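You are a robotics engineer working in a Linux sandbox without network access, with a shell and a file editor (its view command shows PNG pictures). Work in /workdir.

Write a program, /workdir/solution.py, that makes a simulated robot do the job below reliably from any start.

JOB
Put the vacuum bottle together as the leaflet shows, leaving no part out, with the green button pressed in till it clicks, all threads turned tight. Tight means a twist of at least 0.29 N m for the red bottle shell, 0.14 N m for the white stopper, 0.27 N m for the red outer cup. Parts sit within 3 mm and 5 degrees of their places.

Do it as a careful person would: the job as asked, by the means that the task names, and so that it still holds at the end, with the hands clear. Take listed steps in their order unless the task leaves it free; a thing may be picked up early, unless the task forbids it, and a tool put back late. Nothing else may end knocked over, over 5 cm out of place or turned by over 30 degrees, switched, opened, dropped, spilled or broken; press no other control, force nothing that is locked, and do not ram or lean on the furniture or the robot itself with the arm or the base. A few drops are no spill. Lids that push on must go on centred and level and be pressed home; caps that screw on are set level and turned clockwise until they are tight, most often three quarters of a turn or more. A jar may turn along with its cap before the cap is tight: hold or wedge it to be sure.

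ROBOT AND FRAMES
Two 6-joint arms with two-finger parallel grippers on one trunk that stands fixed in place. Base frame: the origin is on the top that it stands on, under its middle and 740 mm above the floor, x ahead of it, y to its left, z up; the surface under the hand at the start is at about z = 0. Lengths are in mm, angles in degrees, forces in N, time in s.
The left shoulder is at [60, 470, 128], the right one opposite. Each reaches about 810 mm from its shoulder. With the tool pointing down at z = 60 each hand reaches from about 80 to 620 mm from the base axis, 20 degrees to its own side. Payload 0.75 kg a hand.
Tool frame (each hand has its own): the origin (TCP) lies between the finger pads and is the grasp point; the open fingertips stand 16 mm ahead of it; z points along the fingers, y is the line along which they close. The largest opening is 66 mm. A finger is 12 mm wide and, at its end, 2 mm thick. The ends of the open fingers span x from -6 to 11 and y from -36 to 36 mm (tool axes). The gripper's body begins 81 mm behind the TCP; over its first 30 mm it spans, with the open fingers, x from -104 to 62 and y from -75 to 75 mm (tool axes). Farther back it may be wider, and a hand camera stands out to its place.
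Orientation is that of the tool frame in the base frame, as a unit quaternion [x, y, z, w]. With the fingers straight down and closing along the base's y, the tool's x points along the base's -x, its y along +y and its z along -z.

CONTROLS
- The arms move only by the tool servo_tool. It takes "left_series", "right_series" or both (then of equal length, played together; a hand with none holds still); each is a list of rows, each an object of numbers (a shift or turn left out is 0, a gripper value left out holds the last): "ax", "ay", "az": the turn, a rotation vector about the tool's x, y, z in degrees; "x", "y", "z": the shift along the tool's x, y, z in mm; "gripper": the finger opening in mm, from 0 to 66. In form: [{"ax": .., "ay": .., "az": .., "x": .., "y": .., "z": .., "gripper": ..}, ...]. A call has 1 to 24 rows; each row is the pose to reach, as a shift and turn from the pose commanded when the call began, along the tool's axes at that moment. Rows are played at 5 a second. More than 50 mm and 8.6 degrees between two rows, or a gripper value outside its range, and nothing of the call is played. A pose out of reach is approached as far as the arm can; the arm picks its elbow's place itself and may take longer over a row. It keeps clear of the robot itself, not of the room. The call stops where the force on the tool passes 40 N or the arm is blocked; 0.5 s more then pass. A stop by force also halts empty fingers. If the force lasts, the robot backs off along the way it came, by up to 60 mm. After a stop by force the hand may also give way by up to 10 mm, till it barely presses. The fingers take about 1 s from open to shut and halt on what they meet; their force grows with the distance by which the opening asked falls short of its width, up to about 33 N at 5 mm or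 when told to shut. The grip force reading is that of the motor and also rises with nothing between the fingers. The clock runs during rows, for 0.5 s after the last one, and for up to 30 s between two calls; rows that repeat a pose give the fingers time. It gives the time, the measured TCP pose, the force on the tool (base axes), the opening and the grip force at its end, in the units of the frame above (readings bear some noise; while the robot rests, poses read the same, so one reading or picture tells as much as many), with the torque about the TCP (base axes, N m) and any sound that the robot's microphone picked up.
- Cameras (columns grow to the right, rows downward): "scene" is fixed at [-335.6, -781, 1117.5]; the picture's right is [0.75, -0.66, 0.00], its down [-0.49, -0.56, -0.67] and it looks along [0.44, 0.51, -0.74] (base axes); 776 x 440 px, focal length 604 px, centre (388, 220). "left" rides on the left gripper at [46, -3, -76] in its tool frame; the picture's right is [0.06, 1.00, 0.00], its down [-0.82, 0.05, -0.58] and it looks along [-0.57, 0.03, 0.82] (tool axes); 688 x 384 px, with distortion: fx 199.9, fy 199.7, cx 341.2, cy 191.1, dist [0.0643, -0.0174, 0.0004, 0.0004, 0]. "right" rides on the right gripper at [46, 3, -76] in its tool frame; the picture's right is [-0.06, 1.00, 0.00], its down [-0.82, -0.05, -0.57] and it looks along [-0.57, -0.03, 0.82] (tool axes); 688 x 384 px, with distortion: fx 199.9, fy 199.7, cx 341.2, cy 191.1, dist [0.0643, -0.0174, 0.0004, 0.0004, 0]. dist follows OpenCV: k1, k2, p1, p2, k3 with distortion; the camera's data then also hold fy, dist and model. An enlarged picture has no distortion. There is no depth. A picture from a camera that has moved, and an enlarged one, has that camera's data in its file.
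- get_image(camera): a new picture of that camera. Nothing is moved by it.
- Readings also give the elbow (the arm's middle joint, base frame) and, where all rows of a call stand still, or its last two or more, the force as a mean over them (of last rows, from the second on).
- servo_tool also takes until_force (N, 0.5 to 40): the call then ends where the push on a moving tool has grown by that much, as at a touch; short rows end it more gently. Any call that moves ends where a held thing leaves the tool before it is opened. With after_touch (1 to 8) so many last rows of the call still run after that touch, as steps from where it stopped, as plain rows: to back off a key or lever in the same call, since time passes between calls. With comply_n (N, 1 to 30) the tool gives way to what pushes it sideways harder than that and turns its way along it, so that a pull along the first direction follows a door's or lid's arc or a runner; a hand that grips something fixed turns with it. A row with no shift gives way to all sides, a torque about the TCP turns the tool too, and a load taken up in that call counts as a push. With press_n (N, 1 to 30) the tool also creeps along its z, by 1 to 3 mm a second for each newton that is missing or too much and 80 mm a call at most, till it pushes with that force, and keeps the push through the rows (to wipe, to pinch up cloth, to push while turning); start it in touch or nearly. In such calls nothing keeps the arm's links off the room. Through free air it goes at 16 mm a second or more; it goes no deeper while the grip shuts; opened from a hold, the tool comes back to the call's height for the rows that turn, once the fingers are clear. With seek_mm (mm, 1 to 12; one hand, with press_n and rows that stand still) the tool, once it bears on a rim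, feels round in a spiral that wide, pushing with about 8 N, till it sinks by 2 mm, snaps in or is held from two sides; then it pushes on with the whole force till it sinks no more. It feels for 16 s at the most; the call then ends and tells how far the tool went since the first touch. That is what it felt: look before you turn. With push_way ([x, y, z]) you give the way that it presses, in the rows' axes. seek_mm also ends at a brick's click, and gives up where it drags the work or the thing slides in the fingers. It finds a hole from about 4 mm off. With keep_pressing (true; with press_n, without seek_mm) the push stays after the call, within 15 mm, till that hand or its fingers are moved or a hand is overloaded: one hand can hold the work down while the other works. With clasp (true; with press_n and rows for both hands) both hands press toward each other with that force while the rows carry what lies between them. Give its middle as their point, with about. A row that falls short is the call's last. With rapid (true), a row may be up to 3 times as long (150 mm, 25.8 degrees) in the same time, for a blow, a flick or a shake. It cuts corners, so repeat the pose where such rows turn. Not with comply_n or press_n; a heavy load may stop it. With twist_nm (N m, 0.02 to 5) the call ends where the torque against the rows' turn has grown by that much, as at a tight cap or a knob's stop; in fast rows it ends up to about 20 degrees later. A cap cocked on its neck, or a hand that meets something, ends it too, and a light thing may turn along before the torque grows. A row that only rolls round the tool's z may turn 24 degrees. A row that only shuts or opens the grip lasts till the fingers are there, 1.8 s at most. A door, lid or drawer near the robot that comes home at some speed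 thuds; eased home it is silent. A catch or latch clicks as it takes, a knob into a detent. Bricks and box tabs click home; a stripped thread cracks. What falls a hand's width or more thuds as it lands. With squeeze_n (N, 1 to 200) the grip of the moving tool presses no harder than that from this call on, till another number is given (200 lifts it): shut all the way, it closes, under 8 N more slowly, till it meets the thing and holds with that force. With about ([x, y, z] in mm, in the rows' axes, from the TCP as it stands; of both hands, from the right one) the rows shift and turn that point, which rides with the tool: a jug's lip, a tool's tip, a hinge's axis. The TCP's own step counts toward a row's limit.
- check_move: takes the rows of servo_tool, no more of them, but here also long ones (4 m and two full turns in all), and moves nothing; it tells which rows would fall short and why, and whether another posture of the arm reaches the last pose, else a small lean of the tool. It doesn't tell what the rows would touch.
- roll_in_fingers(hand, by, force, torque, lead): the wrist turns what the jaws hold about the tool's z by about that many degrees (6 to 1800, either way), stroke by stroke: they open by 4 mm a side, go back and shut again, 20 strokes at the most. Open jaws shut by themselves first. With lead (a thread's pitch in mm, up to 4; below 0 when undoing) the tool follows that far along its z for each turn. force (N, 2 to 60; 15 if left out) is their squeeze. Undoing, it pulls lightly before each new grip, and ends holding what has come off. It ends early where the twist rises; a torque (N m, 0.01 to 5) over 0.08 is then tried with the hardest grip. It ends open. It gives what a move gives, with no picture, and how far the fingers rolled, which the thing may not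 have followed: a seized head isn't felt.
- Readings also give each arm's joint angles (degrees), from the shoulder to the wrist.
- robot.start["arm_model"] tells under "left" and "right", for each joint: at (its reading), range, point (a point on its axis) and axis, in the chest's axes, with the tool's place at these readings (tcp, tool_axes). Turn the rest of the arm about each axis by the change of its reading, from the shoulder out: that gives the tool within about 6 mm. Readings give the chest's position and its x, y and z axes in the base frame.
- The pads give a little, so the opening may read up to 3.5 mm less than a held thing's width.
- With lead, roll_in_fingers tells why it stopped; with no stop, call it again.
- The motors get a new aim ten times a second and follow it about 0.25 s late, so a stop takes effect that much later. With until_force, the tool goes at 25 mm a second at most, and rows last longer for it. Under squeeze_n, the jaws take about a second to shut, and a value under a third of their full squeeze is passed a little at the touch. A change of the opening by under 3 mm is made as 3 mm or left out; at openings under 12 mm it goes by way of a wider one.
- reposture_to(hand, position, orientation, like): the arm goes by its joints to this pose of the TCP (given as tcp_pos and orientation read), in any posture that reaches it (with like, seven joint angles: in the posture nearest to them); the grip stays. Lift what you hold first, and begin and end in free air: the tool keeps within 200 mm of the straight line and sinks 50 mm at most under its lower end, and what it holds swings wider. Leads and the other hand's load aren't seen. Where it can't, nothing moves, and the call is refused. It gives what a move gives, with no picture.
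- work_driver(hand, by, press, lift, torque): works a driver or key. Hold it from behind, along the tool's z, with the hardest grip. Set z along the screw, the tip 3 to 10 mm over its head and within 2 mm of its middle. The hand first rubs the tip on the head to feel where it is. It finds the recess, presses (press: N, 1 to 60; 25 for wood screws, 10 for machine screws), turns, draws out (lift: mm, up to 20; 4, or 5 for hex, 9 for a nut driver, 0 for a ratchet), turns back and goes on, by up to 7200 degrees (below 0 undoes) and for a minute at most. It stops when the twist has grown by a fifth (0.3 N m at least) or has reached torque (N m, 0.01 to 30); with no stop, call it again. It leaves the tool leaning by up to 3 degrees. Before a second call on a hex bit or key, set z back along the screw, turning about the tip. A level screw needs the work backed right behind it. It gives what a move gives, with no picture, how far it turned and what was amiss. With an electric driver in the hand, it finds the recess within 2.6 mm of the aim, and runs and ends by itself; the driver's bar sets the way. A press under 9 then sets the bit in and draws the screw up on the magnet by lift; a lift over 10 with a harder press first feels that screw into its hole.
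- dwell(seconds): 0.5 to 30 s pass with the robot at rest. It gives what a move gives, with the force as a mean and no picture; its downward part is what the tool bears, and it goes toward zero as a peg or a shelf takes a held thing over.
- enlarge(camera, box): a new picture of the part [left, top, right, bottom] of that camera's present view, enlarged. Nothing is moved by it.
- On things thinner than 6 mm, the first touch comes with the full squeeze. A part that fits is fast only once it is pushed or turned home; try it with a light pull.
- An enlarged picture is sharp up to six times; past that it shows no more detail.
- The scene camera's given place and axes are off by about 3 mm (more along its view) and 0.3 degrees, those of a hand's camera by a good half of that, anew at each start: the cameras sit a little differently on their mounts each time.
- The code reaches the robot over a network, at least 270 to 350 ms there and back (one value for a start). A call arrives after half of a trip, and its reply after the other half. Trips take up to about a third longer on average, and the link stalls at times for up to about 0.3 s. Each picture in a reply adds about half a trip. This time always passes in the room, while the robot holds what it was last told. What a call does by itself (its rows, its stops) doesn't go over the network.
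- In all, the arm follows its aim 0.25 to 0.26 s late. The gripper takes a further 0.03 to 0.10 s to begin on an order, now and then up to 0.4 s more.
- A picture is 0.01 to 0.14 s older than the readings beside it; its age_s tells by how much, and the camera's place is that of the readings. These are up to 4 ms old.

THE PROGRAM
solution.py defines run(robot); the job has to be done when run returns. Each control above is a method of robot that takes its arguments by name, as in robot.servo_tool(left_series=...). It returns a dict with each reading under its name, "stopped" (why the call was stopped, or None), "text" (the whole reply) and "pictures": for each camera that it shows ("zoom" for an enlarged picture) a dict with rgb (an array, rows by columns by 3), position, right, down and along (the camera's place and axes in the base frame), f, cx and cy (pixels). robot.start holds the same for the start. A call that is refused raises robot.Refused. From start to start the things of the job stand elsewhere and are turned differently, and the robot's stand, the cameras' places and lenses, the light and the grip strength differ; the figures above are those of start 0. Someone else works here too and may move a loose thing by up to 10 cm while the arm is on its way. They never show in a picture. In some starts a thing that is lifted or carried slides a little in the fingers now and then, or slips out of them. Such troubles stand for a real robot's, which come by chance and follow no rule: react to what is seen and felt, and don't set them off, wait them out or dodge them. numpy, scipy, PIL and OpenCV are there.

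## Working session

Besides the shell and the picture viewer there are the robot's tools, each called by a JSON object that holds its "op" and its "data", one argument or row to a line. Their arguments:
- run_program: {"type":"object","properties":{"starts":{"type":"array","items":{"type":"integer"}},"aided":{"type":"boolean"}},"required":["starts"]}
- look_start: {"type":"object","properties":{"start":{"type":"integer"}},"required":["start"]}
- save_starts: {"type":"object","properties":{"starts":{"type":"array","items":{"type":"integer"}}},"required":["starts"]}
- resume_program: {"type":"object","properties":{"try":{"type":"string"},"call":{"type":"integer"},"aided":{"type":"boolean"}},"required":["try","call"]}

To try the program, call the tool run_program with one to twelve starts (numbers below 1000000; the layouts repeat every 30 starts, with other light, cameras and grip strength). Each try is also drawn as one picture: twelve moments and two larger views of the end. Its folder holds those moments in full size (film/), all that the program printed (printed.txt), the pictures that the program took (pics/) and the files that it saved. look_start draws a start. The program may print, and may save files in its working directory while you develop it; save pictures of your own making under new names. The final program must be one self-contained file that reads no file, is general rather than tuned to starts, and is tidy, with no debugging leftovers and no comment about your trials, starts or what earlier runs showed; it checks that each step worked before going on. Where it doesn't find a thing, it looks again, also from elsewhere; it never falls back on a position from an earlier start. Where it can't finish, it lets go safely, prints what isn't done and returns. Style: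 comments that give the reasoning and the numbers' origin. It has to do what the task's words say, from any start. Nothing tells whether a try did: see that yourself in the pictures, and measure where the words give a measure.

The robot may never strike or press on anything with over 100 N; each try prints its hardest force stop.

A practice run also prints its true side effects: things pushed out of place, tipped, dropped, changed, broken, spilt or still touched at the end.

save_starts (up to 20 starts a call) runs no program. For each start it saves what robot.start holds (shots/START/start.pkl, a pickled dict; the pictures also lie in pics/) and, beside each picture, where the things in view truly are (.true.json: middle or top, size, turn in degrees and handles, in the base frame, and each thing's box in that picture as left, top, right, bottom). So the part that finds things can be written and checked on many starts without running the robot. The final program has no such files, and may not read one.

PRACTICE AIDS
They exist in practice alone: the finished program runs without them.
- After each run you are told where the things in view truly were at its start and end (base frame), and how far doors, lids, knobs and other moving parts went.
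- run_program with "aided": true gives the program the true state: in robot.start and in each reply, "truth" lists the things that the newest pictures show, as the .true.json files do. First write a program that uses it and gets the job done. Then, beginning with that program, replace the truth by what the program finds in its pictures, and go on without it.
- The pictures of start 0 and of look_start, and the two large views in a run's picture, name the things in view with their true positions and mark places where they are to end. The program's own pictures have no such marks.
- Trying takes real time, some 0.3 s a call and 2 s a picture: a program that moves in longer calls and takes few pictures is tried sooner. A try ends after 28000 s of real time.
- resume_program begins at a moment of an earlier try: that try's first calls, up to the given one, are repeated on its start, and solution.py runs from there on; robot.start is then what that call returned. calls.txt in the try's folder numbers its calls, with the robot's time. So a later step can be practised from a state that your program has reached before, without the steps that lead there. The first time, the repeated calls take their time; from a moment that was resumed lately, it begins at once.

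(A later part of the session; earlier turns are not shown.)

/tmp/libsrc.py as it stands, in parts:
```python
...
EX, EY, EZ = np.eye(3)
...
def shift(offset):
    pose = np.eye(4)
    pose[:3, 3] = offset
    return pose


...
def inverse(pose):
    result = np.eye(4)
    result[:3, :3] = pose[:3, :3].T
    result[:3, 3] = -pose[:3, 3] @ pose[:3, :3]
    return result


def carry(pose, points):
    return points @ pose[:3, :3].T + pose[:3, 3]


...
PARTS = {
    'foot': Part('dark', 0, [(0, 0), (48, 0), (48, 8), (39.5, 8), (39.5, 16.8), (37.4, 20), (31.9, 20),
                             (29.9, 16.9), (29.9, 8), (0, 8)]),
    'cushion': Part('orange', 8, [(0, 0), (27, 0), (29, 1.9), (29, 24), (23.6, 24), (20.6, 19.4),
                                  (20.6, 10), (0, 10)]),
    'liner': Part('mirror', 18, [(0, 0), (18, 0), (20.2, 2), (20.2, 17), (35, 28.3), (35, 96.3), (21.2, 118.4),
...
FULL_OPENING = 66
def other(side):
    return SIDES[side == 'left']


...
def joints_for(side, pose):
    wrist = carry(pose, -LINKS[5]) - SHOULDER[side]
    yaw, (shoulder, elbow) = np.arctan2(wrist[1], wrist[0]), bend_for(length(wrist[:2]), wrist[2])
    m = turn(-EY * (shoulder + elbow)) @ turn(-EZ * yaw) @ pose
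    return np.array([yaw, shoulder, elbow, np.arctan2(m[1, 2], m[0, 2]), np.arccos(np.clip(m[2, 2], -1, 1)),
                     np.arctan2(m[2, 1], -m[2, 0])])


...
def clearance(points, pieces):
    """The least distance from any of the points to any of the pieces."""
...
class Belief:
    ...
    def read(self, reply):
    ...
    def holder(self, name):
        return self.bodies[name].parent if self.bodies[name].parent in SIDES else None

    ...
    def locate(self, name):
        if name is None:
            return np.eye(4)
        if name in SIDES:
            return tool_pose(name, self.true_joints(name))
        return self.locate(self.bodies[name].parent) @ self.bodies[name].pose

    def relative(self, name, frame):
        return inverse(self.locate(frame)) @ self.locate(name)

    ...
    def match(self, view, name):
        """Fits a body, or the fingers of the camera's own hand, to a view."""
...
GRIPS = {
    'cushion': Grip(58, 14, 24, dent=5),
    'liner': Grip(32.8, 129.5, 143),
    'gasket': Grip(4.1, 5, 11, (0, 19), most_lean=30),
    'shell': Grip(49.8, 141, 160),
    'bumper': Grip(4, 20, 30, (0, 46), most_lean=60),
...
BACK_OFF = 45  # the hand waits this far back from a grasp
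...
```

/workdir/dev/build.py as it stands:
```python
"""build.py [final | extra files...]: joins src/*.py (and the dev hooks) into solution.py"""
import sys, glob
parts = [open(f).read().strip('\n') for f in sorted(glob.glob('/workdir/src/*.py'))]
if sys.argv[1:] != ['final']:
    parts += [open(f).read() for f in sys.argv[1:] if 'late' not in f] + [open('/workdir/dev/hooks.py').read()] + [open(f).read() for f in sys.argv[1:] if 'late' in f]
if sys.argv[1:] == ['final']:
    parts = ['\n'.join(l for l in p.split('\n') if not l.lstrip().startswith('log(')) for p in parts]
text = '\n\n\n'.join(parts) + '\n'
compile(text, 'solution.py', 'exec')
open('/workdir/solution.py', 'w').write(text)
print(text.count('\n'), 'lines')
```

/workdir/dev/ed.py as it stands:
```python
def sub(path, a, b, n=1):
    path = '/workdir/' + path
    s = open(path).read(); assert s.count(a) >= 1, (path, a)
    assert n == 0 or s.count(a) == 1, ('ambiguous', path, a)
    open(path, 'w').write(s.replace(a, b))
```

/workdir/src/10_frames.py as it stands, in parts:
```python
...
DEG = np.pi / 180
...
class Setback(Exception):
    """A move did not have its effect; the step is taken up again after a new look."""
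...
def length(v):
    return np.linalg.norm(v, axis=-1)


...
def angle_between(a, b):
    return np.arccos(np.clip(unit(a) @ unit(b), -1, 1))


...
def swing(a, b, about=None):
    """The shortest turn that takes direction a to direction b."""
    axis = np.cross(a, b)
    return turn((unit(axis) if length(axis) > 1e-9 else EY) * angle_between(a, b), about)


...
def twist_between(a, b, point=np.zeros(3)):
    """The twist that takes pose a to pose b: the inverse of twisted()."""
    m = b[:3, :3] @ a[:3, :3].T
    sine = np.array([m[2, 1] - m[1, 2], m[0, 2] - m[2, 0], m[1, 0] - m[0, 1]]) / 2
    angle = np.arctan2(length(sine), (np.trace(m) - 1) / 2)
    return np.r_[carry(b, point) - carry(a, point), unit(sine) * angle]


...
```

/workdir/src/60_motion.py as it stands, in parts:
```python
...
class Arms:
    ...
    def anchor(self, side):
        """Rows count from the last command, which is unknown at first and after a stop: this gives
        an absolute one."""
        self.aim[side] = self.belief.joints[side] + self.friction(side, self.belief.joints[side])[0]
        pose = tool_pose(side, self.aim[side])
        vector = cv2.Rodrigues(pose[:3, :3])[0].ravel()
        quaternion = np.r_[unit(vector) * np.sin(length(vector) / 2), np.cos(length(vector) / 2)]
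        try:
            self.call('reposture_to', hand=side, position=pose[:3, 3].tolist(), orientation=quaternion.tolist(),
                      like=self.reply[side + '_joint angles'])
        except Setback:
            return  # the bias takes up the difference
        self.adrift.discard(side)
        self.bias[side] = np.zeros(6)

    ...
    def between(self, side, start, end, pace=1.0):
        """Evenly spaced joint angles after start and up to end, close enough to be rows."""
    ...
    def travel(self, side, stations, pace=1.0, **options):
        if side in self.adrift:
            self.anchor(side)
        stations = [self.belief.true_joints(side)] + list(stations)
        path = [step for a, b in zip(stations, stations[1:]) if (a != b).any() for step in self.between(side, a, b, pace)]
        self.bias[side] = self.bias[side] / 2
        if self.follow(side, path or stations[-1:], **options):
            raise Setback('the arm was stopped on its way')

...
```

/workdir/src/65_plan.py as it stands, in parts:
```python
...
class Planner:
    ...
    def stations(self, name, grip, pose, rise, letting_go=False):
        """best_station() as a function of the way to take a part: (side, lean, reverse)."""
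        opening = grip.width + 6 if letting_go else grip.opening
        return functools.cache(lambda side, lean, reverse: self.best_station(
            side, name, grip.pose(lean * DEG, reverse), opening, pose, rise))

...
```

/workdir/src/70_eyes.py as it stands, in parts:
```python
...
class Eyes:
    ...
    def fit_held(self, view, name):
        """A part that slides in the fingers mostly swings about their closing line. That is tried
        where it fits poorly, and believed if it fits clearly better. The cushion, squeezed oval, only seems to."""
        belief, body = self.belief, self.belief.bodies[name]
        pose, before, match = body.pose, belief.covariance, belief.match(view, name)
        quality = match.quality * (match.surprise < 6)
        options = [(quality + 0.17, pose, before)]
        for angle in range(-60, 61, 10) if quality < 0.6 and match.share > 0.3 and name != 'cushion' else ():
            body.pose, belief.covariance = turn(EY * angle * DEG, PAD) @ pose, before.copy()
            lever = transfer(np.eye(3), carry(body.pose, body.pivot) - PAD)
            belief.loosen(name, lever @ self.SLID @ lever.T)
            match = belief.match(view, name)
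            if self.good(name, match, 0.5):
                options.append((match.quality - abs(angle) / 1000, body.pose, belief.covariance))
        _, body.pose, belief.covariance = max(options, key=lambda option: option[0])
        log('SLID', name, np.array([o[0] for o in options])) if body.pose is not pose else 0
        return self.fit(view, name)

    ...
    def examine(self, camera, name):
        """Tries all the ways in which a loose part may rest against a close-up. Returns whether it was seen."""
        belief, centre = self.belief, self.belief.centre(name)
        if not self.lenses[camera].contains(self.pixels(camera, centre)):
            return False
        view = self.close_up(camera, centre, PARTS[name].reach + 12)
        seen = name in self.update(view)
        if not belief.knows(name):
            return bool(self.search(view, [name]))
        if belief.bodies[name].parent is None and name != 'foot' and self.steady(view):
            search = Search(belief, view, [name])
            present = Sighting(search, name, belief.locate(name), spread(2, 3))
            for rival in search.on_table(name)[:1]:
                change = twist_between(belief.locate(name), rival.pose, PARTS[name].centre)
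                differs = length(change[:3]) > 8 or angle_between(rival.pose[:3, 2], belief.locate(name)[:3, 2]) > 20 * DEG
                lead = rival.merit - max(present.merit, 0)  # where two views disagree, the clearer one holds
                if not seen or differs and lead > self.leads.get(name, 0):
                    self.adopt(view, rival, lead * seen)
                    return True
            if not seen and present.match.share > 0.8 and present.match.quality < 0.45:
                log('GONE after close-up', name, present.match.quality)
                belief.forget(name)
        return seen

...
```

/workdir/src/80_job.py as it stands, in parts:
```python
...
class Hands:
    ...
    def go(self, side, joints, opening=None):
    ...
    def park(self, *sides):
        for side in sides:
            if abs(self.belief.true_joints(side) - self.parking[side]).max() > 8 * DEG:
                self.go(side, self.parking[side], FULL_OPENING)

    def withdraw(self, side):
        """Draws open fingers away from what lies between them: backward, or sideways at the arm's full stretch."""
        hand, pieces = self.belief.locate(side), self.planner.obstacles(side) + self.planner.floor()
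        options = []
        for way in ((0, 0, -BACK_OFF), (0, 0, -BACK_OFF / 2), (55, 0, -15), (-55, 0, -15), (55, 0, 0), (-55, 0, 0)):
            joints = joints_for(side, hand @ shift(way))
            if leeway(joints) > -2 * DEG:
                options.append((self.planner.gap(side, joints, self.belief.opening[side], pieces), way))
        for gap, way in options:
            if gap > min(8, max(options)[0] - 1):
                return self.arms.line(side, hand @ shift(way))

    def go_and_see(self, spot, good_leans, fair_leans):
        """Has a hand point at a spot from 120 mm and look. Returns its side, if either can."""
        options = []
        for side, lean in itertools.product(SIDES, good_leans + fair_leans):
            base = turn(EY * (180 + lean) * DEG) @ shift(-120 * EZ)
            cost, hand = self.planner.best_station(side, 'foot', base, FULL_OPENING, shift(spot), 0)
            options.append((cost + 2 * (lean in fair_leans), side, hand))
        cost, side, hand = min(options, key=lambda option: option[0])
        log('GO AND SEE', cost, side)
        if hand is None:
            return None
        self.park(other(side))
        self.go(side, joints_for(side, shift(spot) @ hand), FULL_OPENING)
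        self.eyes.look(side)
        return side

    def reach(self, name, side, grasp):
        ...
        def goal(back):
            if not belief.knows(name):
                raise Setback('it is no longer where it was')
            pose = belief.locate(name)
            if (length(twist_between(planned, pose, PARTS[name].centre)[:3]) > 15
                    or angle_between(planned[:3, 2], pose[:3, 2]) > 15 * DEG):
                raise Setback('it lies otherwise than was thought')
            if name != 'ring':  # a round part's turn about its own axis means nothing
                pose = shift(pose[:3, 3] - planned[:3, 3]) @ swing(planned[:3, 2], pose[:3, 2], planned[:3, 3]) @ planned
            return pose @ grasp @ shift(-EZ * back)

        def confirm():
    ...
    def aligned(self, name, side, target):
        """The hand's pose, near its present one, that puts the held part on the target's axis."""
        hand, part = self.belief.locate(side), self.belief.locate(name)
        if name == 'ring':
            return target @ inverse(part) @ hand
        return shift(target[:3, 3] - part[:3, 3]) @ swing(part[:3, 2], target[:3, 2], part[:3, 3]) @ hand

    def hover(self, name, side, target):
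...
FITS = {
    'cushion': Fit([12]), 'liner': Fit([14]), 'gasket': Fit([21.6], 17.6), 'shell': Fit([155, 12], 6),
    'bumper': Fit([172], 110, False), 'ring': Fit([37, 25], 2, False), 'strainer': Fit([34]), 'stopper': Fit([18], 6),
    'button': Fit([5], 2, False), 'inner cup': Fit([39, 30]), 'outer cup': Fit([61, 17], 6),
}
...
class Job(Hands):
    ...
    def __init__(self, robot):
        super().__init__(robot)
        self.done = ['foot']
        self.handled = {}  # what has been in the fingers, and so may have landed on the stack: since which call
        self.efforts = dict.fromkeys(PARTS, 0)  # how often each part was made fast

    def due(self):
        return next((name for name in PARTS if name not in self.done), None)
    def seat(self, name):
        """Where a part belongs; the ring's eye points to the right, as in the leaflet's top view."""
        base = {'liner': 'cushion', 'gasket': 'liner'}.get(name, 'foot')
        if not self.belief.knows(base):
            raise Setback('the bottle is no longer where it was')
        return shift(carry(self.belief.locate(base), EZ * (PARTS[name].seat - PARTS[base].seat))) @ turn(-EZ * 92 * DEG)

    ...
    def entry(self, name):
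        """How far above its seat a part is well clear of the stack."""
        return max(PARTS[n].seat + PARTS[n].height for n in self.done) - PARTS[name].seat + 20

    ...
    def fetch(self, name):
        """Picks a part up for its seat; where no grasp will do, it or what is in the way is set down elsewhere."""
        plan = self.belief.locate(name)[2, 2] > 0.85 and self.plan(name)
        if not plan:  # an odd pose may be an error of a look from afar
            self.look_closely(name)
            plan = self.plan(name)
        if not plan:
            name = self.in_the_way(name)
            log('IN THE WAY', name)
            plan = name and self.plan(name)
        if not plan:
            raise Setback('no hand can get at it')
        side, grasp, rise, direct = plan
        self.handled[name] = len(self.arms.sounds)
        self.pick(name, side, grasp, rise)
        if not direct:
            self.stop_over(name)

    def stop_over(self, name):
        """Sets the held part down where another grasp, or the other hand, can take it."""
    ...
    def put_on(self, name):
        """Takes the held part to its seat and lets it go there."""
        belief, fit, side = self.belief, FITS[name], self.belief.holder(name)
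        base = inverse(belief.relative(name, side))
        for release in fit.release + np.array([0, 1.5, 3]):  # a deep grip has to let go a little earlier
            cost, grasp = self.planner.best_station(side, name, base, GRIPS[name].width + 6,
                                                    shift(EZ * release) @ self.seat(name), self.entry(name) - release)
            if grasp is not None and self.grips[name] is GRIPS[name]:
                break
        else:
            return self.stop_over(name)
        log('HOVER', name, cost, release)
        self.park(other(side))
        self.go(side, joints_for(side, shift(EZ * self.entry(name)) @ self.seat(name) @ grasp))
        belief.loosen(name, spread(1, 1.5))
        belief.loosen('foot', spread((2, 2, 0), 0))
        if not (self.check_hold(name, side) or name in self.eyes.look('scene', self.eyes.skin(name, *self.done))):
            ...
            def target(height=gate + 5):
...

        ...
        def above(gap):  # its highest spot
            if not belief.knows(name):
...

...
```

```bash
cd /workdir && cat dev/ed.py && python3 - <<'EOF'
exec(open('/workdir/dev/ed.py').read())
J='src/80_job.py'
sub('src/70_eyes.py',"if quality < 0.6 and match.share > 0.3","if quality < 0.45 and match.share > 0.3")
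sub(J,'''    def withdraw(self, side):
''','''    def come_to(self, side, pose, opening=None):
        """Takes a hand to where fine work begins, with the other one out of its way."""
        self.park(other(side))
        self.go(side, joints_for(side, pose), opening)
        self.arms.anchor(side)

    def withdraw(self, side):
''')
sub(J,'''        self.park(other(side))
        self.go(side, joints_for(side, shift(spot) @ hand), FULL_OPENING)
''','''        self.come_to(side, shift(spot) @ hand, FULL_OPENING)
''')
sub(J,'''        self.park(other(side))
        self.go(side, joints_for(side, goal(BACK_OFF)), self.grips[name].opening)
''','''        self.come_to(side, goal(BACK_OFF), self.grips[name].opening)
''')
sub(J,'''        self.park(other(side))
        self.go(side, joints_for(side, shift(EZ * 40) @ place @ grasp))
''','''        self.come_to(side, shift(EZ * 40) @ place @ grasp)
''')
sub(J,'''        self.park(other(side))
        self.go(side, joints_for(side, shift(EZ * self.entry(name)) @ self.seat(name) @ grasp))
''','''        self.come_to(side, shift(EZ * self.entry(name)) @ self.seat(name) @ grasp)
''')
sub(J,'''        self.park(other(side))
        self.go(side, joints_for(side, above(30)), opening)
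''','''        self.come_to(side, above(30), opening)
''')
sub('src/60_motion.py','''        """Rows count from the last command, which is unknown at first and after a stop: this gives
        an absolute one."""''','''        """Rows count from the last command, which is unknown at first and after a stop, and drifts by some
        millimetres over a long way. This gives an absolute one, under which the arm stays where it is."""''')
sub(J,'''        self.efforts = dict.fromkeys(PARTS, 0)  # how often each part was made fast
''','''        self.efforts = dict.fromkeys(PARTS, 0)  # how often each part was made fast
        self.offers = 0  # how often the held part was brought to its seat with its present grasp
''')
sub(J,'''        self.handled[name] = len(self.arms.sounds)
''','''        self.handled[name], self.offers = len(self.arms.sounds), 0
''')
sub(J,'''        """Takes the held part to its seat and lets it go there."""
        belief, fit, side = self.belief, FITS[name], self.belief.holder(name)
        base = inverse(belief.relative(name, side))
''','''        """Takes the held part to its seat and lets it go there. A grasp that has failed twice is given up."""
        belief, fit, side = self.belief, FITS[name], self.belief.holder(name)
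        self.offers += 1
        if self.offers % 3 == 0 or self.grips[name] is not GRIPS[name]:
            return self.stop_over(name)
        base = inverse(belief.relative(name, side))
''')
sub(J,'''            if grasp is not None and self.grips[name] is GRIPS[name]:
''','''            if grasp is not None:
''')
EOF
awk 'length>120 && $1 !~ /^log\(/ {print FILENAME":"FNR": "length}' src/*.py; cat dev/resume.py dev/late_x1.py
```

```text
def sub(path, a, b, n=1):
    path = '/workdir/' + path
    s = open(path).read(); assert s.count(a) >= 1, (path, a)
    assert n == 0 or s.count(a) == 1, ('ambiguous', path, a)
    open(path, 'w').write(s.replace(a, b))
src/60_motion.py:106: 122
src/65_plan.py:174: 121
src/70_eyes.py:185: 123
src/80_job.py:80: 121
"""resume.py RUN TAG: writes /tmp/late_resume.py with that checkpoint"""
import sys,glob,zlib,base64,pickle
n,_,s=sys.argv[1].partition('_');d=sorted(glob.glob(f'/workdir/runs/{int(n):03d}_start{s or "*"}'))[0]
raw=open(f'{d}/ck_{sys.argv[2]}.pkl','rb').read()
open('/tmp/late_resume.py','w').write('RESUME = %r\n'%base64.b64encode(zlib.compress(raw)).decode())
print(d,'call',pickle.loads(raw)['calls'])
STOP_AT = 'shell'
def experiment(job):
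    if isinstance(job.handled, set): job.handled = dict.fromkeys(job.handled, 0); job.efforts = dict.fromkeys(PARTS, 0)
    job.parking = {side: job.planner.aside(side) for side in SIDES}
    old = Job.advance
    def advance(self, name):
        if name == STOP_AT: raise KeyboardInterrupt
        return old(self, name)
    Job.advance = advance
    try: job.assemble()
    except KeyboardInterrupt: pass
    print(job.done)
```

```bash
cd /workdir && sed -i "s/^STOP_AT = .*/STOP_AT = 'strainer'/" dev/late_x1.py && python3 dev/resume.py 45_2019 ring1 && python3 dev/build.py /tmp/late_resume.py dev/late_x1.py
```

```text
/workdir/runs/045_start2019 call 394
2641 lines
```

{"op": "resume_program", "data": {
  "try": "045_start2019",
  "call": 394,
  "aided": true
}}

```text
start 2019: the program ran to its end; ended at 789 s after 53 calls; force stops 0; side effects: none; picture: runs/046_start2019/film.png
truly, at the start (base frame, mm): orange cushion middle [197.0, -102.0, 20.0], turned 30.0 degrees; bottle liner middle [318.0, -210.0, 81.0], turned -90.0 degrees; white gasket middle [229.0, -410.0, 14.0], turned -56.0 degrees; grey bumper ring middle [477.0, -321.0, 23.0], turned -76.0 degrees; yellow carrying ring middle [335.0, 282.0, 12.0], turned 38.0 degrees; tea strainer middle [401.0, -32.0, 30.0], turned -70.0 degrees; cream inner cup middle [487.0, -153.0, 30.0], turned 57.0 degrees; red bottle shell middle [418.0, 125.0, 51.0], turned -99.0 degrees; white stopper middle [220.0, 262.0, 23.0], turned 96.0 degrees; green pouring button middle [294.0, -395.0, 15.0], turned 136.0 degrees; red outer cup middle [380.0, -448.0, 41.0], turned -106.0 degrees; bottle foot middle [308.0, -40.0, 18.0], turned -90.0 degrees; bottle work board middle [363.0,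 -40.0, 10.0], turned -90.0 degrees; yellow teacloth middle [307.0, -604.0, 26.0], its own corners [[311.0, -573.0, 1.0], [401.0, -646.0, 1.0], [336.0, -546.0, 1.0], [192.0, -616.0, 1.0]], 17% lying open; leaflet middle [656.0, -40.0, 133.0], turned -90.0 degrees
truly, at the end (base frame, mm): orange cushion middle [307.0, -41.0, 28.0], turned -21.0 degrees; bottle liner middle [307.0, -42.0, 98.0], turned -65.0 degrees; white gasket middle [308.0, -41.0, 155.0], turned 35.0 degrees; grey bumper ring middle [307.0, -40.0, 31.0], turned -42.0 degrees; yellow carrying ring middle [306.0, -56.0, 155.0], turned -92.0 degrees; tea strainer middle [401.0, -32.0, 30.0], turned -70.0 degrees; cream inner cup middle [487.0, -153.0, 30.0], turned 57.0 degrees; red bottle shell middle [307.0, -41.0, 102.0], turned -40.0 degrees; white stopper middle [220.0, 262.0, 23.0], turned 96.0 degrees; green pouring button middle [294.0, -395.0, 15.0], turned 136.0 degrees; red outer cup middle [380.0, -448.0, 41.0], turned -106.0 degrees; yellow teacloth middle [307.0, -604.0, 26.0], its own corners [[311.0, -573.0, 1.0], [401.0, -646.0, 1.0], [336.0, -546.0, 1.0], [192.0, -616.0, 1.0]], 17% lying open
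['foot', 'cushion', 'liner', 'gasket', 'shell', 'bumper', 'ring']
```

```bash
cd /workdir && V=1 dev/L 46_2019 394 450 | grep -v "LOOK\|joints" | cut -c1-170 | head -70; sed -n 170,178p src/65_plan.py
```

```text
[394 0s] STEP ring 1 
[395 705s]   . servo l 12 tcp [374.1 299.1 214. ] lag [-0.19 -1.78  1.16 -0.12 -0.38 -0.16] F [2.1, -1.3, 1.2] M [-0.06, -0.06, 0.03] w 65.90 0.10  
[396 708s]   . servo l 11 tcp [273.3 450.6 239.3] lag [ 1.05 -1.72  1.14 -0.53 -0.14  1.2 ] F [1.8, -1.0, 1.6] M [0.01, -0.04, 0.04] w 65.90 0.00  
[399 708s] PLAN ring 3.31 left
[400 715s]   . servo l 14 tcp [340.4 279.8  65.5] lag [-0.45 -0.87  0.94  0.37 -0.55 -0.58] F [0.2, 0.3, 0.9] M [0.03, 0.08, 0.0] w 50.00 0.10  
[401 716s]   . repos l 0 tcp [340.1 279.7  65.3] lag [ 0.01 -0.81 -0.41  0.21  0.03 -0.  ] F [0.0, -0.1, -0.1] M [0.0, 0.0, 0.01] w 50.00 0.00  
[404 719s]   . servo l 2 tcp [337.3 281.1  64.4] lag [-0.34 -1.35 -0.01 -0.13  0.22 -0.11] F [2.4, -3.5, -1.3] M [0.08, 0.0, -0.04] w 50.00 0.10  
[406 722s]   . servo l 7 tcp [354.6 295.   28.1] lag [ 0.41 -0.04  0.07  0.16 -0.12 -0.15] F [-1.4, -0.8, 5.3] M [0.1, 0.13, 0.06] w 50.20 0.20  
[408 724s]   . servo l 2 tcp [355.1 294.9  27.7] lag [ 0.01  0.01 -0.38  0.06  0.49 -0.63] F [-0.8, 0.4, 3.6] M [-0.11, -0.04, -0.06] w 50.20 0.50  
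[409 725s]   . servo l 2 tcp [355.  295.1  27.7] lag [ 0.04  0.09 -0.36  0.06  0.15 -0.73] F [0.0, 0.8, 3.3] M [-0.1, -0.04, -0.09] w 50.20 0.40  
[410 726s]   . servo l 2 tcp [355.  295.1  27.7] lag [ 0.03  0.12 -0.35  0.05  0.2  -0.78] F [-1.1, 1.9, 5.8] M [-0.15, -0.04, -0.1] w 50.20 0.70  
[411 729s]   . servo l 9 tcp [354.6 296.1  27.8] lag [ 0.06  0.11 -0.38 -0.03 -0.1  -0.18] F [0.0, 0.9, 5.2] M [0.02, 0.03, 0.08] w 31.50 32.50  
[411 729s] GRIP ring 31.50 32.50
[412 731s]   . servo l 7 tcp [352.3 297.2  66.6] lag [ 0.04 -1.12 -0.96  0.28  0.06 -0.3 ] F [-0.5, -0.5, -2.3] M [-0.06, -0.04, 0.0] w 31.50 32.30  
[413 731s] HOLD ring True 31.50 [0.79 0.84]
[413 731s] HOVER ring 0.83 2.00
[414 738s]   . servo l 14 tcp [407.7 107.9 241.9] lag [-0.24 -0.43 -1.17 -0.06  0.    0.6 ] F [-3.1, 3.6, -2.5] M [-0.03, -0.05, 0.07] w 31.50 32.30  
[415 741s]   . servo l 14 tcp [301.9 -84.7 225.7] lag [-0.06 -0.58 -0.88 -0.37 -0.39  0.48] F [-3.7, 6.4, -3.1] M [-0.02, -0.03, 0.05] w 31.50 31.90  
[416 742s]   . repos l 0 tcp [301.6 -84.6 225.7] lag [ 0.01 -1.31 -0.58 -0.04 -0.2  -0.  ] F [0.4, -1.0, 0.6] M [0.02, 0.04, 0.04] w 31.50 32.60  
[417 742s] HOLD ring True 31.50 [0.56 0.81]
[417 742s] PECK ring 37 [0. 0. 0.]
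[418 742s] MISS [  4.69   0.54 -12.54] [-0.83 -0.52 -0.57] sd [0.38 0.53 0.46]
[419 746s]   . servo l 4 tcp [303.7 -83.1 212.9] lag [ 0.31 -2.17  0.15 -0.41 -0.48  0.7 ] F [4.1, -7.1, 0.9] M [0.05, 0.0, 0.0] w 31.50 32.80  
[420 746s] HOLD ring True 31.50 [0.79 0.72]
[420 746s] MISS [ 0.69 -0.88 -1.16] [ 0.04 -0.25  0.  ] sd [0.51 0.47 0.43]
[421 748s]   . servo l 2 tcp [304.5 -85.  210.1] lag [ 0.01 -0.76 -0.89 -0.14 -0.04  0.26] F [-3.3, 7.1, -3.2] M [-0.05, -0.02, 0.02] w 31.50 31.70  
[422 749s]   . servo l 2 tcp [303.9 -83.5 212.2] lag [ 0.04 -2.2  -0.15 -0.2   0.01 -0.23] F [3.6, -7.3, 2.2] M [0.02, -0.02, 0.0] w 31.50 31.70  
[423 749s] HOLD ring True 31.50 [0.79 0.8 ]
[423 749s] MISS [-0.47 -0.59 -0.02] [0.12 0.03 0.28] sd [0.35 0.41 0.35]
[424 752s]   . servo l 6 tcp [302.8 -82.8 204.2] lag [-0.14 -2.07 -0.25 -0.31 -0.48  0.1 ] F [0.2, -1.5, -0.6] M [0.01, -0.04, 0.0] w 31.50 32.00  
[424 752s] SINK ring to 34.02 F 0 got [-0.82  1.23 34.83]
[425 754s]   . servo l 5 tcp [302.7 -84.  198.2] lag [ 0.06 -0.4  -0.41 -0.04 -0.06 -0.01] F [0.2, -1.8, 2.1] M [0.07, 0.02, 0.01] w 31.50 32.40  
[425 754s] SINK ring to 29.00 F 0 got [-0.86 -0.06 28.58]
[425 754s] PECK ring 25 [0. 0. 0.]
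[426 754s] MISS [1.75 0.95 0.93] [0.31 0.32 0.06] sd [0.67 0.36 1.65]
[427 756s]   . servo l 2 tcp [303.3 -83.1 197.6] lag [ 0.03 -1.49 -0.56 -0.05 -0.44 -0.25] F [-0.7, -1.7, 0.2] M [0.02, 0.02, -0.05] w 31.50 32.20  
[428 757s]   . servo l 2 tcp [303.5 -83.4 197.7] lag [ 0.02 -1.46 -1.51 -0.13 -0.05 -0.43] F [0.4, 0.7, -1.4] M [0.08, -0.01, -0.06] w 31.50 32.20  
[429 757s] HOLD ring True 31.50 [0.79 0.58]
[429 757s] MISS [-0.21 -1.45  1.98] [-0.68  0.42 -0.2 ] sd [0.35 0.38 0.32]
[430 760s]   . servo l 2 tcp [304.5 -84.1 202.3] lag [ 0.02 -1.48 -1.04 -0.13 -0.34 -0.4 ] F [-0.7, 2.1, -1.5] M [-0.05, -0.04, -0.02] w 31.50 32.20  
[431 761s]   . servo l 2 tcp [305.2 -84.2 201.9] lag [ 0.   -0.36 -0.73 -0.2   0.09 -0.39] F [0.8, -1.2, 2.6] M [-0.01, 0.02, -0.03] w 31.50 31.90  
[432 762s]   . servo l 2 tcp [304.  -82.5 194.5] lag [-0.03 -1.37 -0.9  -0.36  0.24  0.43] F [1.7, -4.0, 0.9] M [0.03, 0.01, 0.06] w 31.50 32.40  
[433 763s]   . servo l 2 tcp [304.8 -84.4 201. ] lag [ 0.04 -1.45 -1.25 -0.18 -0.44 -0.09] F [-0.9, 3.4, -2.9] M [0.03, -0.01, -0.04] w 31.50 32.00  
[434 765s]   . servo l 2 tcp [304.4 -83.6 198.9] lag [ 0.02 -1.37 -0.4  -0.15 -0.14  0.07] F [2.0, -5.2, 1.1] M [-0.01, 0.03, 0.03] w 31.50 32.10  
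[435 765s] HOLD ring True 31.50 [0.79 0.59]
[435 765s] MISS [ 0.39 -0.32  0.63] [-0.26 -0.   -0.72] sd [0.33 0.38 0.33]
[436 768s]   . servo l 5 tcp [304.6 -84.  192.7] lag [ 0.15 -2.17 -0.28 -0.05 -0.21  0.17] F [2.4, -6.5, 0.8] M [0.01, 0.06, 0.05] w 31.50 32.50  
[436 768s] SINK ring to 21.37 F 0 got [ 0.76 -0.17 22.86]
[437 770s]   . servo l 5 tcp [303.9 -84.3 187.5] lag [-0.16 -1.17 -0.62 -0.16  0.18  0.2 ] F [2.0, -2.9, 1.3] M [0.01, -0.04, 0.08] w 31.50 32.40  
[437 770s] SINK ring to 17.00 F 0 got [ 0.24 -0.53 17.76]
[438 772s]   . servo l 6 tcp [304.  -84.6 180.1] lag [ 0.09 -0.34 -0.58 -0.42  0.23  0.32] F [0.6, -0.9, 1.6] M [0.07, 0.01, 0.01] w 31.50 32.20  
[438 772s] SINK ring to 9.76 F 0 got [ 0.27 -0.76 10.3 ]
[439 774s]   . servo l 6 tcp [303.6 -84.8 174.6] lag [ 0.05 -0.47  0.02 -0.21 -0.4   0.14] F [-0.3, -0.9, 1.2] M [0.06, 0.03, 0.04] w 31.50 31.90  
[439 774s] SINK ring to 2.30 F 0 got [-0.02 -0.96  4.83]
[440 775s]   . servo l 4 tcp [303.4 -84.6 174.3] lag [ 0.05 -1.36  0.08 -0.07 -0.53 -0.07] F [2.0, -4.4, 0.8] M [0.03, 0.06, 0.01] w 31.50 32.40  
[440 775s] SINK ring to 2.00 F 0 got [-0.23 -0.74  4.6 ]
[441 775s] ORIENT left False [0.68 0.69 0.69 0.69 0.69]
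[441 775s] HOLD ring False 31.50 [0.18 0.69]
[441 775s] DOWN? ring [0.88 4.58 0.17]
[442 778s]   . servo l 2 tcp [302.9 -83.6 174.8] lag [ 0.01 -1.4  -0.71 -0.32 -0.52  0.04] F [-0.3, 0.9, -0.4] M [0.07, 0.02, 0.03] w 31.50 32.30  
[443 781s]   . servo l 5 tcp [302.1 -84.1 175.2] lag [ 0.02 -1.39 -0.71 -0.01 -0.52  0.04] F [-1.5, 2.3, -1.8] M [0.0, -0.02, 0.02] w 44.30 0.00  
[444 782s]   . servo l 5 tcp [302.  -61.8 217.1] lag [ 0.43 -2.08  0.04 -0.34 -0.25 -0.09] F [3.2, -5.1, 0.3] M [-0.07, -0.04, 0.03] w 44.30 0.00  
[446 788s]   . servo l 20 tcp [268.7 451.8 238.2] lag [ 0.28 -0.42 -0.18  0.11 -0.06 -0.42] F [1.7, -0.7, 1.9] M [-0.04, -0.02, -0.07] w 65.90 0.10  
[447 788s] ON SEAT? ring 0.88 0.30 1.25
[447 788s] SEATED? ring [0.88 0.3  1.25]
[447 788s] STEP strainer 1 
[447 788s] END cpu 8.97
        """Free places on the board to set a part down and take it anew, for each way in which it can rest."""
        board, part = self.belief.locate('board'), PARTS[name]
        others = self.belief.body_pieces(['board', name]) + [(NESTS, board)]
        spots = carry(board, floor_grid((-140, -360), (100, 361), 40).reshape(-1, 3) + EZ * BOARD_TOP)
        room = np.array([clearance(spot + np.outer([5, 40], EZ), others) - part.radius for spot in spots]).clip(None, 45)
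        wanted = (self.belief.centre(name) + 2 * self.belief.centre('foot')) / 3
        chosen = []
        for spot in spots[np.argsort(length(spots - wanted) - 5 * room)]:
            if len(chosen) < 6 and all(length(spot - taken) > 75 for taken in chosen):
```

```bash
cd /workdir && python3 - <<'EOF'
exec(open('/workdir/dev/ed.py').read())
sub('src/60_motion.py','''        path = [step for a, b in zip(stations, stations[1:]) if (a != b).any() for step in self.between(side, a, b, pace)]
''','''        path = [step for a, b in zip(stations, stations[1:]) if (a != b).any()
                for step in self.between(side, a, b, pace)]
''')
sub('src/65_plan.py','''        room = np.array([clearance(spot + np.outer([5, 40], EZ), others) - part.radius for spot in spots]).clip(None, 45)
''','''        room = np.minimum([clearance(spot + np.outer([5, 40], EZ), others) - part.radius for spot in spots], 45)
''')
sub('src/70_eyes.py','''                change = twist_between(belief.locate(name), rival.pose, PARTS[name].centre)
                differs = length(change[:3]) > 8 or angle_between(rival.pose[:3, 2], belief.locate(name)[:3, 2]) > 20 * DEG
                lead = rival.merit - max(present.merit, 0)  # where two views disagree, the clearer one holds
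                if not seen or differs and lead > self.leads.get(name, 0):
''','''                distance, angle = apart(name, belief.locate(name), rival.pose)
                lead = rival.merit - max(present.merit, 0)  # where two views disagree, the clearer one holds
                if not seen or (distance > 8 or angle > 20 * DEG) and lead > self.leads.get(name, 0):
''')
sub('src/80_job.py','''            if (length(twist_between(planned, pose, PARTS[name].centre)[:3]) > 15
                    or angle_between(planned[:3, 2], pose[:3, 2]) > 15 * DEG):
                raise Setback('it lies otherwise than was thought')
            if name != 'ring':  # a round part's turn about its own axis means nothing
                pose = shift(pose[:3, 3] - planned[:3, 3]) @ swing(planned[:3, 2], pose[:3, 2], planned[:3, 3]) @ planned
            return pose @ grasp @ shift(-EZ * back)
''','''            distance, angle = apart(name, planned, pose)
            if distance > 15 or angle > 15 * DEG:
                raise Setback('it lies otherwise than was thought')
            return least_move(name, planned, pose) @ planned @ grasp @ shift(-EZ * back)
''')
sub('src/80_job.py','''        hand, part = self.belief.locate(side), self.belief.locate(name)
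        if name == 'ring':
            return target @ inverse(part) @ hand
        return shift(target[:3, 3] - part[:3, 3]) @ swing(part[:3, 2], target[:3, 2], part[:3, 3]) @ hand
''','''        return least_move(name, self.belief.locate(name), target) @ self.belief.locate(side)
''')
EOF
cat src/10_frames.py src/20_shapes.py
```

```text
"""Puts the vacuum bottle together in the order of its leaflet.

The arms are soft and their readings are a few degrees off, so nothing is done by readings alone.
The outlines of known shapes are fitted to the pictures, and one Kalman filter turns these fits
into the places of the parts, the cameras and the hands. Lengths are in mm, angles in radians.
"""
import contextlib
import functools
import itertools

import cv2
import numpy as np
from scipy.spatial import ConvexHull

DEG = np.pi / 180
EX, EY, EZ = np.eye(3)


class Setback(Exception):
    """A move did not have its effect; the step is taken up again after a new look."""


# ---------------------------------------------------------------------------------------------
# Frames: a pose is a 4 x 4 matrix, a twist is (shift, rotation vector).

def length(v):
    return np.linalg.norm(v, axis=-1)


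def unit(v):
    return v / np.maximum(length(v), 1e-12)[..., None]


def cross_matrix(v):
    return np.array([[0, -v[2], v[1]], [v[2], 0, -v[0]], [-v[1], v[0], 0]])


def angle_between(a, b):
    return np.arccos(np.clip(unit(a) @ unit(b), -1, 1))


def round_about(count, first=0):
    """Level unit vectors, evenly spread."""
    angles = first + np.arange(count) * 2 * np.pi / count
    return np.c_[np.cos(angles), np.sin(angles), 0 * angles]


def shift(offset):
    pose = np.eye(4)
    pose[:3, 3] = offset
    return pose


def turn(vector, about=None):
    pose = np.eye(4)
    pose[:3, :3] = cv2.Rodrigues(np.array(vector, float))[0]
    if about is not None:
        pose[:3, 3] = about - pose[:3, :3] @ about
    return pose


def swing(a, b, about=None):
    """The shortest turn that takes direction a to direction b."""
    axis = np.cross(a, b)
    return turn((unit(axis) if length(axis) > 1e-9 else EY) * angle_between(a, b), about)


def inverse(pose):
    result = np.eye(4)
    result[:3, :3] = pose[:3, :3].T
    result[:3, 3] = -pose[:3, 3] @ pose[:3, :3]
    return result


def carry(pose, points):
    return points @ pose[:3, :3].T + pose[:3, 3]


def twisted(pose, twist, point):
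    """The pose after a twist about one of its own points; the twist is in the outer axes."""
    return shift(twist[:3]) @ turn(twist[3:], carry(pose, point)) @ pose


def twist_between(a, b, point=np.zeros(3)):
    """The twist that takes pose a to pose b: the inverse of twisted()."""
    m = b[:3, :3] @ a[:3, :3].T
    sine = np.array([m[2, 1] - m[1, 2], m[0, 2] - m[2, 0], m[1, 0] - m[0, 1]]) / 2
    angle = np.arctan2(length(sine), (np.trace(m) - 1) / 2)
    return np.r_[carry(b, point) - carry(a, point), unit(sine) * angle]


def transfer(rotation, point):
    """Matrix that gives a twist about another point and in other axes."""
    matrix = np.kron(np.eye(2), rotation.T)
    matrix[:3, 3:] = -rotation.T @ cross_matrix(point)
    return matrix


def spread(shifts, turns):
    """Covariance of a pose from standard deviations in mm and degrees."""
    return np.diag(np.r_[np.broadcast_to(shifts, 3), np.broadcast_to(turns, 3) * DEG] ** 2)
# ---------------------------------------------------------------------------------------------
# Shapes. Each solid tells where rays meet it, how far points are from it and where its edges lie.

class Turned:
    """A solid of revolution about z, from its counter-clockwise (radius, height) outline."""

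    MARGIN = 70  # distances are tabulated this far around the solid

    def __init__(self, outline, offset=(0, 0, 0)):
        self.outline = np.array(outline, float)
        self.offset = np.array(offset, float)
        self.sides = np.roll(self.outline, -1, 0) - self.outline
        self.normals = unit(self.sides[:, ::-1] * [1, -1])
        self.real = 2 * self.outline[:, 0] + self.sides[:, 0] > 0  # the axis is no surface
        self.table = None

    def pierce(self, eye, rays):
        """How far each ray goes until it meets the solid: every side is a piece of a cone."""
        eye = eye - self.offset
        start, side = self.outline[self.real], self.sides[self.real]
        rise = np.where(abs(side[:, 1]) < 1e-3, 1e-3, side[:, 1])
        slope = side[:, 0] / rise
        radius, growth = start[:, 0] + slope * (eye[2] - start[:, 1]), slope * rays[:, 2:]
        a = 1 - rays[:, 2:] ** 2 - growth ** 2
        b = (rays[:, :2] @ eye[:2])[:, None] - radius * growth
        square = b * b - a * (eye[:2] @ eye[:2] - radius ** 2)
        way = (np.multiply.outer([1, -1], np.sqrt(np.maximum(square, 0))) - b) / (a + 1e-12)
        share = (eye[2] + way * rays[:, 2:] - start[:, 1]) / rise
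        return np.where((square > 0) & (share >= 0) & (share <= 1) & (way > 0), way, np.inf).min((0, 2))

    def distance(self, points):
        if self.table is None:
            r, z = (self.outline.max(0) + [self.MARGIN, 2 * self.MARGIN]).astype(int)
            grid = np.stack(np.meshgrid(np.arange(2 * r), np.arange(2 * z), indexing='ij'), -1) / 2
            gap = grid[:, :, None] - [0, self.MARGIN] - self.outline[self.real]
            sides = self.sides[self.real]
            share = np.clip((gap * sides).sum(-1) / (sides ** 2).sum(-1), 0, 1)
            self.table = length(gap - share[..., None] * sides).min(-1)
            inside = np.zeros(self.table.shape, np.uint8)
            cv2.fillPoly(inside, [np.int32(np.round(2 * (self.outline[:, ::-1] + [self.MARGIN, 0])))], 1)
            self.table[inside > 0] *= -1
        points = points - self.offset
        cells = np.int32(2 * np.c_[length(points[:, :2]), points[:, 2] + self.MARGIN] + 0.5)
        return self.table[tuple(np.clip(cells, 0, np.array(self.table.shape) - 1).T)]

    def ring(self, radius, height, step):
        outward = round_about(max(12, int(2 * np.pi * radius / step)), height)
        return self.offset + radius * outward + height * EZ, outward[:, [1, 0, 2]] * [-1, 1, 0]

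    def edges(self, eye, step):
        """Points and directions on the creases, and on the lines where the sight grazes a side."""
        eye = eye - self.offset
        found = []
        for i, (corner, side, normal) in enumerate(zip(self.outline, self.sides, self.normals)):
            if corner[0] > 0 and normal @ self.normals[i - 1] < np.cos(20 * DEG):
                found.append(self.ring(*corner, step))
            count = int(length(side) / step + 0.5)
            cosine = (normal @ corner - normal[1] * eye[2]) / (normal[0] * length(eye[:2]) + 1e-9)
            if count and normal[0] > 0.05 and abs(cosine) < 1:
                for angle in np.arctan2(eye[1], eye[0]) + np.arccos(cosine) * np.array([1, -1]):
                    plane = np.array([[np.cos(angle), np.sin(angle), 0], EZ])
                    line = corner + np.outer((np.arange(count) + 0.5) / count, side)
                    found.append((self.offset + line @ plane, np.tile(unit(side) @ plane, (count, 1))))
        return found

    def skin(self, step):
        rings = [self.ring(*(corner + share * side), step)[0]
                 for corner, side in zip(self.outline[self.real], self.sides[self.real])
                 for share in np.linspace(0, 1, int(length(side) / step) + 1, endpoint=False)]
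        return np.concatenate(rings)


class Block:
    """The convex hull of some corners; lines are the pairs of corners that show as edges."""

    def __init__(self, corners, lines=()):
        self.corners = np.array(corners, float)
        self.hull = ConvexHull(self.corners)
        self.planes = np.unique(self.hull.equations.round(5), axis=0)
        self.lines = lines

    def pierce(self, eye, rays):
        height, closing = self.planes @ np.r_[eye, 1], rays @ self.planes[:, :3].T + 1e-12
        way = -height / closing
        enter = np.where(closing < 0, way, -np.inf).max(1)
        leave = np.where(closing > 0, way, np.inf).min(1)
        return np.where((enter < leave) & (enter > 0), enter, np.inf)

    def distance(self, points):
        return (points @ self.planes[:, :3].T + self.planes[:, 3]).max(1)

    def line(self, pair, step):
        a, b = self.corners[list(pair)]
        count = int(length(b - a) / step) + 1
        return a + np.outer((np.arange(count) + 0.5) / count, b - a), np.tile(unit(b - a), (count, 1))

    def edges(self, eye, step):
        return [self.line(pair, step) for pair in self.lines]

    def skin(self, step):
        pairs = {tuple(sorted(pair)) for face in self.hull.simplices for pair in itertools.combinations(face, 2)}
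        return np.concatenate([self.corners] + [self.line(pair, step)[0] for pair in sorted(pairs)])


def box(xs, ys, zs, lines=()):
    return Block(list(itertools.product(xs, ys, zs)), lines)


def rod(radius, height, offset=(0, 0, 0)):
    return Turned([(0, 0), (radius, 0), (radius, height), (0, height)], offset)


def tube(inner, outer, height, offset=(0, 0, 0)):
    return Turned([(inner, 0), (outer, 0), (outer, height), (inner, height)], offset)


class Shape:
    """Solids that move as one."""

    def __init__(self, *solids, step=12):
        self.solids = solids
        self.skin = np.concatenate([solid.skin(step) for solid in solids])
        self.middle = (self.skin.min(0) + self.skin.max(0)) / 2
        self.reach = length(self.skin - self.middle).max() + 1

    def pierce(self, eye, rays):
        way = np.full(len(rays), np.inf)
        near = length(np.cross(rays, self.middle - eye)) < self.reach
        if near.any():
            way[near] = np.min([solid.pierce(eye, rays[near]) for solid in self.solids], 0)
        return way

    def distance(self, points):
        gap = length(points - self.middle) - self.reach
        near = gap < Turned.MARGIN
        if near.any():
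            gap[near] = np.min([solid.distance(points[near]) for solid in self.solids], 0)
        return gap

    def normals(self, points):
        return unit(np.array([self.distance(points + 0.8 * a) - self.distance(points - 0.8 * a) for a in np.eye(3)]).T)

    def edges(self, eye, step):
        found = [edge for solid in self.solids for edge in solid.edges(eye, step)]
        return np.concatenate([edge[0] for edge in found]), np.concatenate([edge[1] for edge in found])


class Part(Shape):
    """A part of the bottle. Its frame lies in the middle of its underside, z along its axis."""

    def __init__(self, colour, seat, outline, *more):
        super().__init__(Turned(outline), *more, step=8)
        self.colour = colour
        self.seat = seat  # height of its underside over that of the foot, once in place
        self.radius, self.height = np.max(outline, 0)
        self.centre = EZ * self.height / 2


# The outlines were measured in enlarged pictures of the parts; the order is the leaflet's.
PARTS = {
    'foot': Part('dark', 0, [(0, 0), (48, 0), (48, 8), (39.5, 8), (39.5, 16.8), (37.4, 20), (31.9, 20),
                             (29.9, 16.9), (29.9, 8), (0, 8)]),
    'cushion': Part('orange', 8, [(0, 0), (27, 0), (29, 1.9), (29, 24), (23.6, 24), (20.6, 19.4),
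                                  (20.6, 10), (0, 10)]),
    'liner': Part('mirror', 18, [(0, 0), (18, 0), (20.2, 2), (20.2, 17), (35, 28.3), (35, 96.3), (21.2, 118.4),
                                 (21.2, 123.4), (16.4, 123.4), (16.4, 143.5), (15.2, 145), (14.3, 145),
                                 (13.2, 143), (13.2, 100), (0, 100)]),
    'gasket': Part('white', 141.4, [(18, 0), (21, 0), (21, 11), (18, 11), (16.9, 9.4), (16.9, 1.4)]),
    'shell': Part('red', 8, [(41.1, 0), (43, 0), (43, 114.6), (28.4, 136), (24.9, 136), (24.9, 160), (16.6, 160),
                             (16.6, 171.2), (16, 172), (13.2, 172), (13.2, 157), (22, 157), (22, 138),
                             (39.7, 114), (39.7, 2)]),
    'bumper': Part('dark', 8, [(44.9, 0), (48, 0), (48, 30), (44.9, 30), (44, 27.7), (44, 0.9)]),
    'ring': Part('yellow', 143, [(26.5, 0), (31, 0), (31, 8), (26.5, 8)], tube(11, 17, 6, (44, 0, 1))),
    'strainer': Part('metal', 146, [(0, 0), (11, 0), (11.8, 0.7), (11.8, 34), (16, 34), (16, 43), (9.6, 43),
                                    (9.6, 3), (0, 3)]),
    'stopper': Part('white', 169, [(17.9, 0), (20, 0), (20, 27.3), (18.4, 29), (5.5, 29), (4.3, 26.8),
                                   (4.3, 23), (0, 23), (0, 20), (16.9, 20), (16.9, 1.8)]),
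    'button': Part('green', 193, [(0, 0), (2.9, 0), (3.9, 0.8), (3.9, 5), (9, 5), (9, 12.7), (7.5, 14.5),
                                  (0, 14.5)]),
    'inner cup': Part('cream', 168, [(21.5, 0), (24, 0), (24, 41.8), (22, 44), (0, 44), (0, 41), (21.5, 41)]),
    'outer cup': Part('red', 151, [(26.5, 0), (29.5, 0), (29.5, 62.7), (27.6, 65), (0, 65), (0, 62), (26.5, 62)]),
}
REVERSIBLE = ('gasket', 'bumper')  # the same either way up
TALL = ('liner', 'shell')


def assembly(names):
    """Some parts in their seats as one shape in the foot's frame; its colour is that of the largest."""
    if len(names) == 1:
        return PARTS['foot']
    largest = PARTS['shell' if 'shell' in names else 'liner' if 'liner' in names else 'foot']
    return Part(largest.colour, 0, PARTS['foot'].solids[0].outline,
                *(Turned(PARTS[name].solids[0].outline, EZ * PARTS[name].seat) for name in names if name != 'foot'))


# The work board, with its frame on the table under its middle, and the wooden nests on it.
BOARD_TOP = 8
BOARD_HALF = np.array([185, 450])
BOX_EDGES = [(a, a + bit) for a in range(8) for bit in (1, 2, 4) if not a & bit]
NESTS = Shape(tube(21, 27, 12, (-45, -170, BOARD_TOP)), tube(12.5, 17.5, 12, (85, -100, BOARD_TOP)),
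              tube(5, 9, 4, (-65, -385, BOARD_TOP)))
BOARD = Shape(box((-185, 185), (-450, 450), (0, BOARD_TOP), BOX_EDGES), *NESTS.solids)

# What stands round the board, in its frame: the leaflet on its stand (which is given 80 mm of play
# to either side), the cloth and the wall.
LEAFLET = Shape(Block([(x, y, z) for y in (-290, 290) for x, z in ((194, 0), (285, 268), (300, 268), (395, 0))]))
CLOTH = Shape(Block(list(itertools.product((-175, 45), (-640, -475), (0, 8)))
                    + list(itertools.product((-160, 25), (-630, -530), (60,)))))
WALL = Shape(box((-900, 900), (680, 900), (0, 1200)), step=500)
# The mast rises from the base's origin, leans back to a knee and carries a head.
MAST = Shape(rod(50, 80), box((-185, -135), (-25, 25), (570, 740)), box((-150, -65), (-65, 65), (635, 745)),
             Block([(x + lean, y, z) for x in (-25, 25) for y in (-25, 25) for lean, z in ((10, 50), (-162, 572))]),
             step=100)
```

```bash
cd /workdir && python3 - <<'EOF'
exec(open('/workdir/dev/ed.py').read())
sub('src/20_shapes.py','''def assembly(names):
''','''def apart(name, a, b):
    """The distance and the angle between two poses of a part."""
    return length(carry(a, PARTS[name].centre) - carry(b, PARTS[name].centre)), angle_between(a[:3, 2], b[:3, 2])


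def least_move(name, start, end):
    """The move that takes a part from one pose to another; a round part's turn about its own axis means nothing."""
    if name == 'ring':
        return end @ inverse(start)
    return shift(end[:3, 3] - start[:3, 3]) @ swing(start[:3, 2], end[:3, 2], start[:3, 3])


def assembly(names):
''')
EOF
python3 dev/build.py; awk 'length>120 && $1 !~ /^log\(/ {print FILENAME":"FNR": "length}' src/*.py; cat dev/dry.py | head -30; timeout 500 python3 dev/dry.py 45_2012:cushion1 2>&1 | tail -5
```

```text
2629 lines
exec(open('/workdir/dev/ck.py').read())
def dry(job,n,verbose=False):
    """plans a part all the way to its seat without moving; returns a short story"""
    b=job.belief;story=[];Dev.f=sys.stdout if verbose else open('/dev/null','w')
    home={s:job.parking[s] for s in SIDES}
    def move(side,pose,held,opening):
        q=joints_for(side,pose)
        if not any(Route(job.planner,side,q,opening).find(room) for room in (25,12)): raise Setback('no way')
        b.joints[side]=q-b.joint_error(side)
    def park():
        for s in SIDES: b.joints[s]=home[s]-b.joint_error(s);b.opening[s]=66
    def pick(name,side,grasp,rise):
        park();g=job.grips[name];move(side,b.locate(name)@grasp@shift(-EZ*BACK_OFF),None,g.opening)
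        b.joints[side]=joints_for(side,b.locate(name)@grasp)-b.joint_error(side);b.opening[side]=g.width;b.attach(name,side)
        b.joints[side]=joints_for(side,shift(EZ*rise)@b.locate(side))-b.joint_error(side)
        story.append(f'{name[:4]}:{side[0]}{angle_between(-grasp[:3,2],EZ)/DEG:.0f}')
    def set_down(name,side,place,grasp):
        move(side,shift(EZ*40)@place@grasp,name,b.opening[side])
        b.put(name,place,spread(.5,.3));story.append(f'>{angle_between(place[:3,2],EZ)/DEG:.0f}');park()
    job.pick,job.set_down,job.look_closely=pick,set_down,lambda name:None
    try:
        for _ in range(5):
            if b.holder(n): job.stop_over(n)
            job.fetch(n)
            if b.holder(n): return ' '.join(story)+' OK'
        return ' '.join(story)+' LOOP'
    except Setback as e: return ' '.join(story)+' FAIL '+str(e)
if __name__=='__main__' and sys.argv[1:]:
    for a in sys.argv[1:]:
        run,tag=a.split(':');job=load_job(run,tag);t=time.process_time()
45_2012:cushion1  FAIL the bottle is no longer where it was 0s
```

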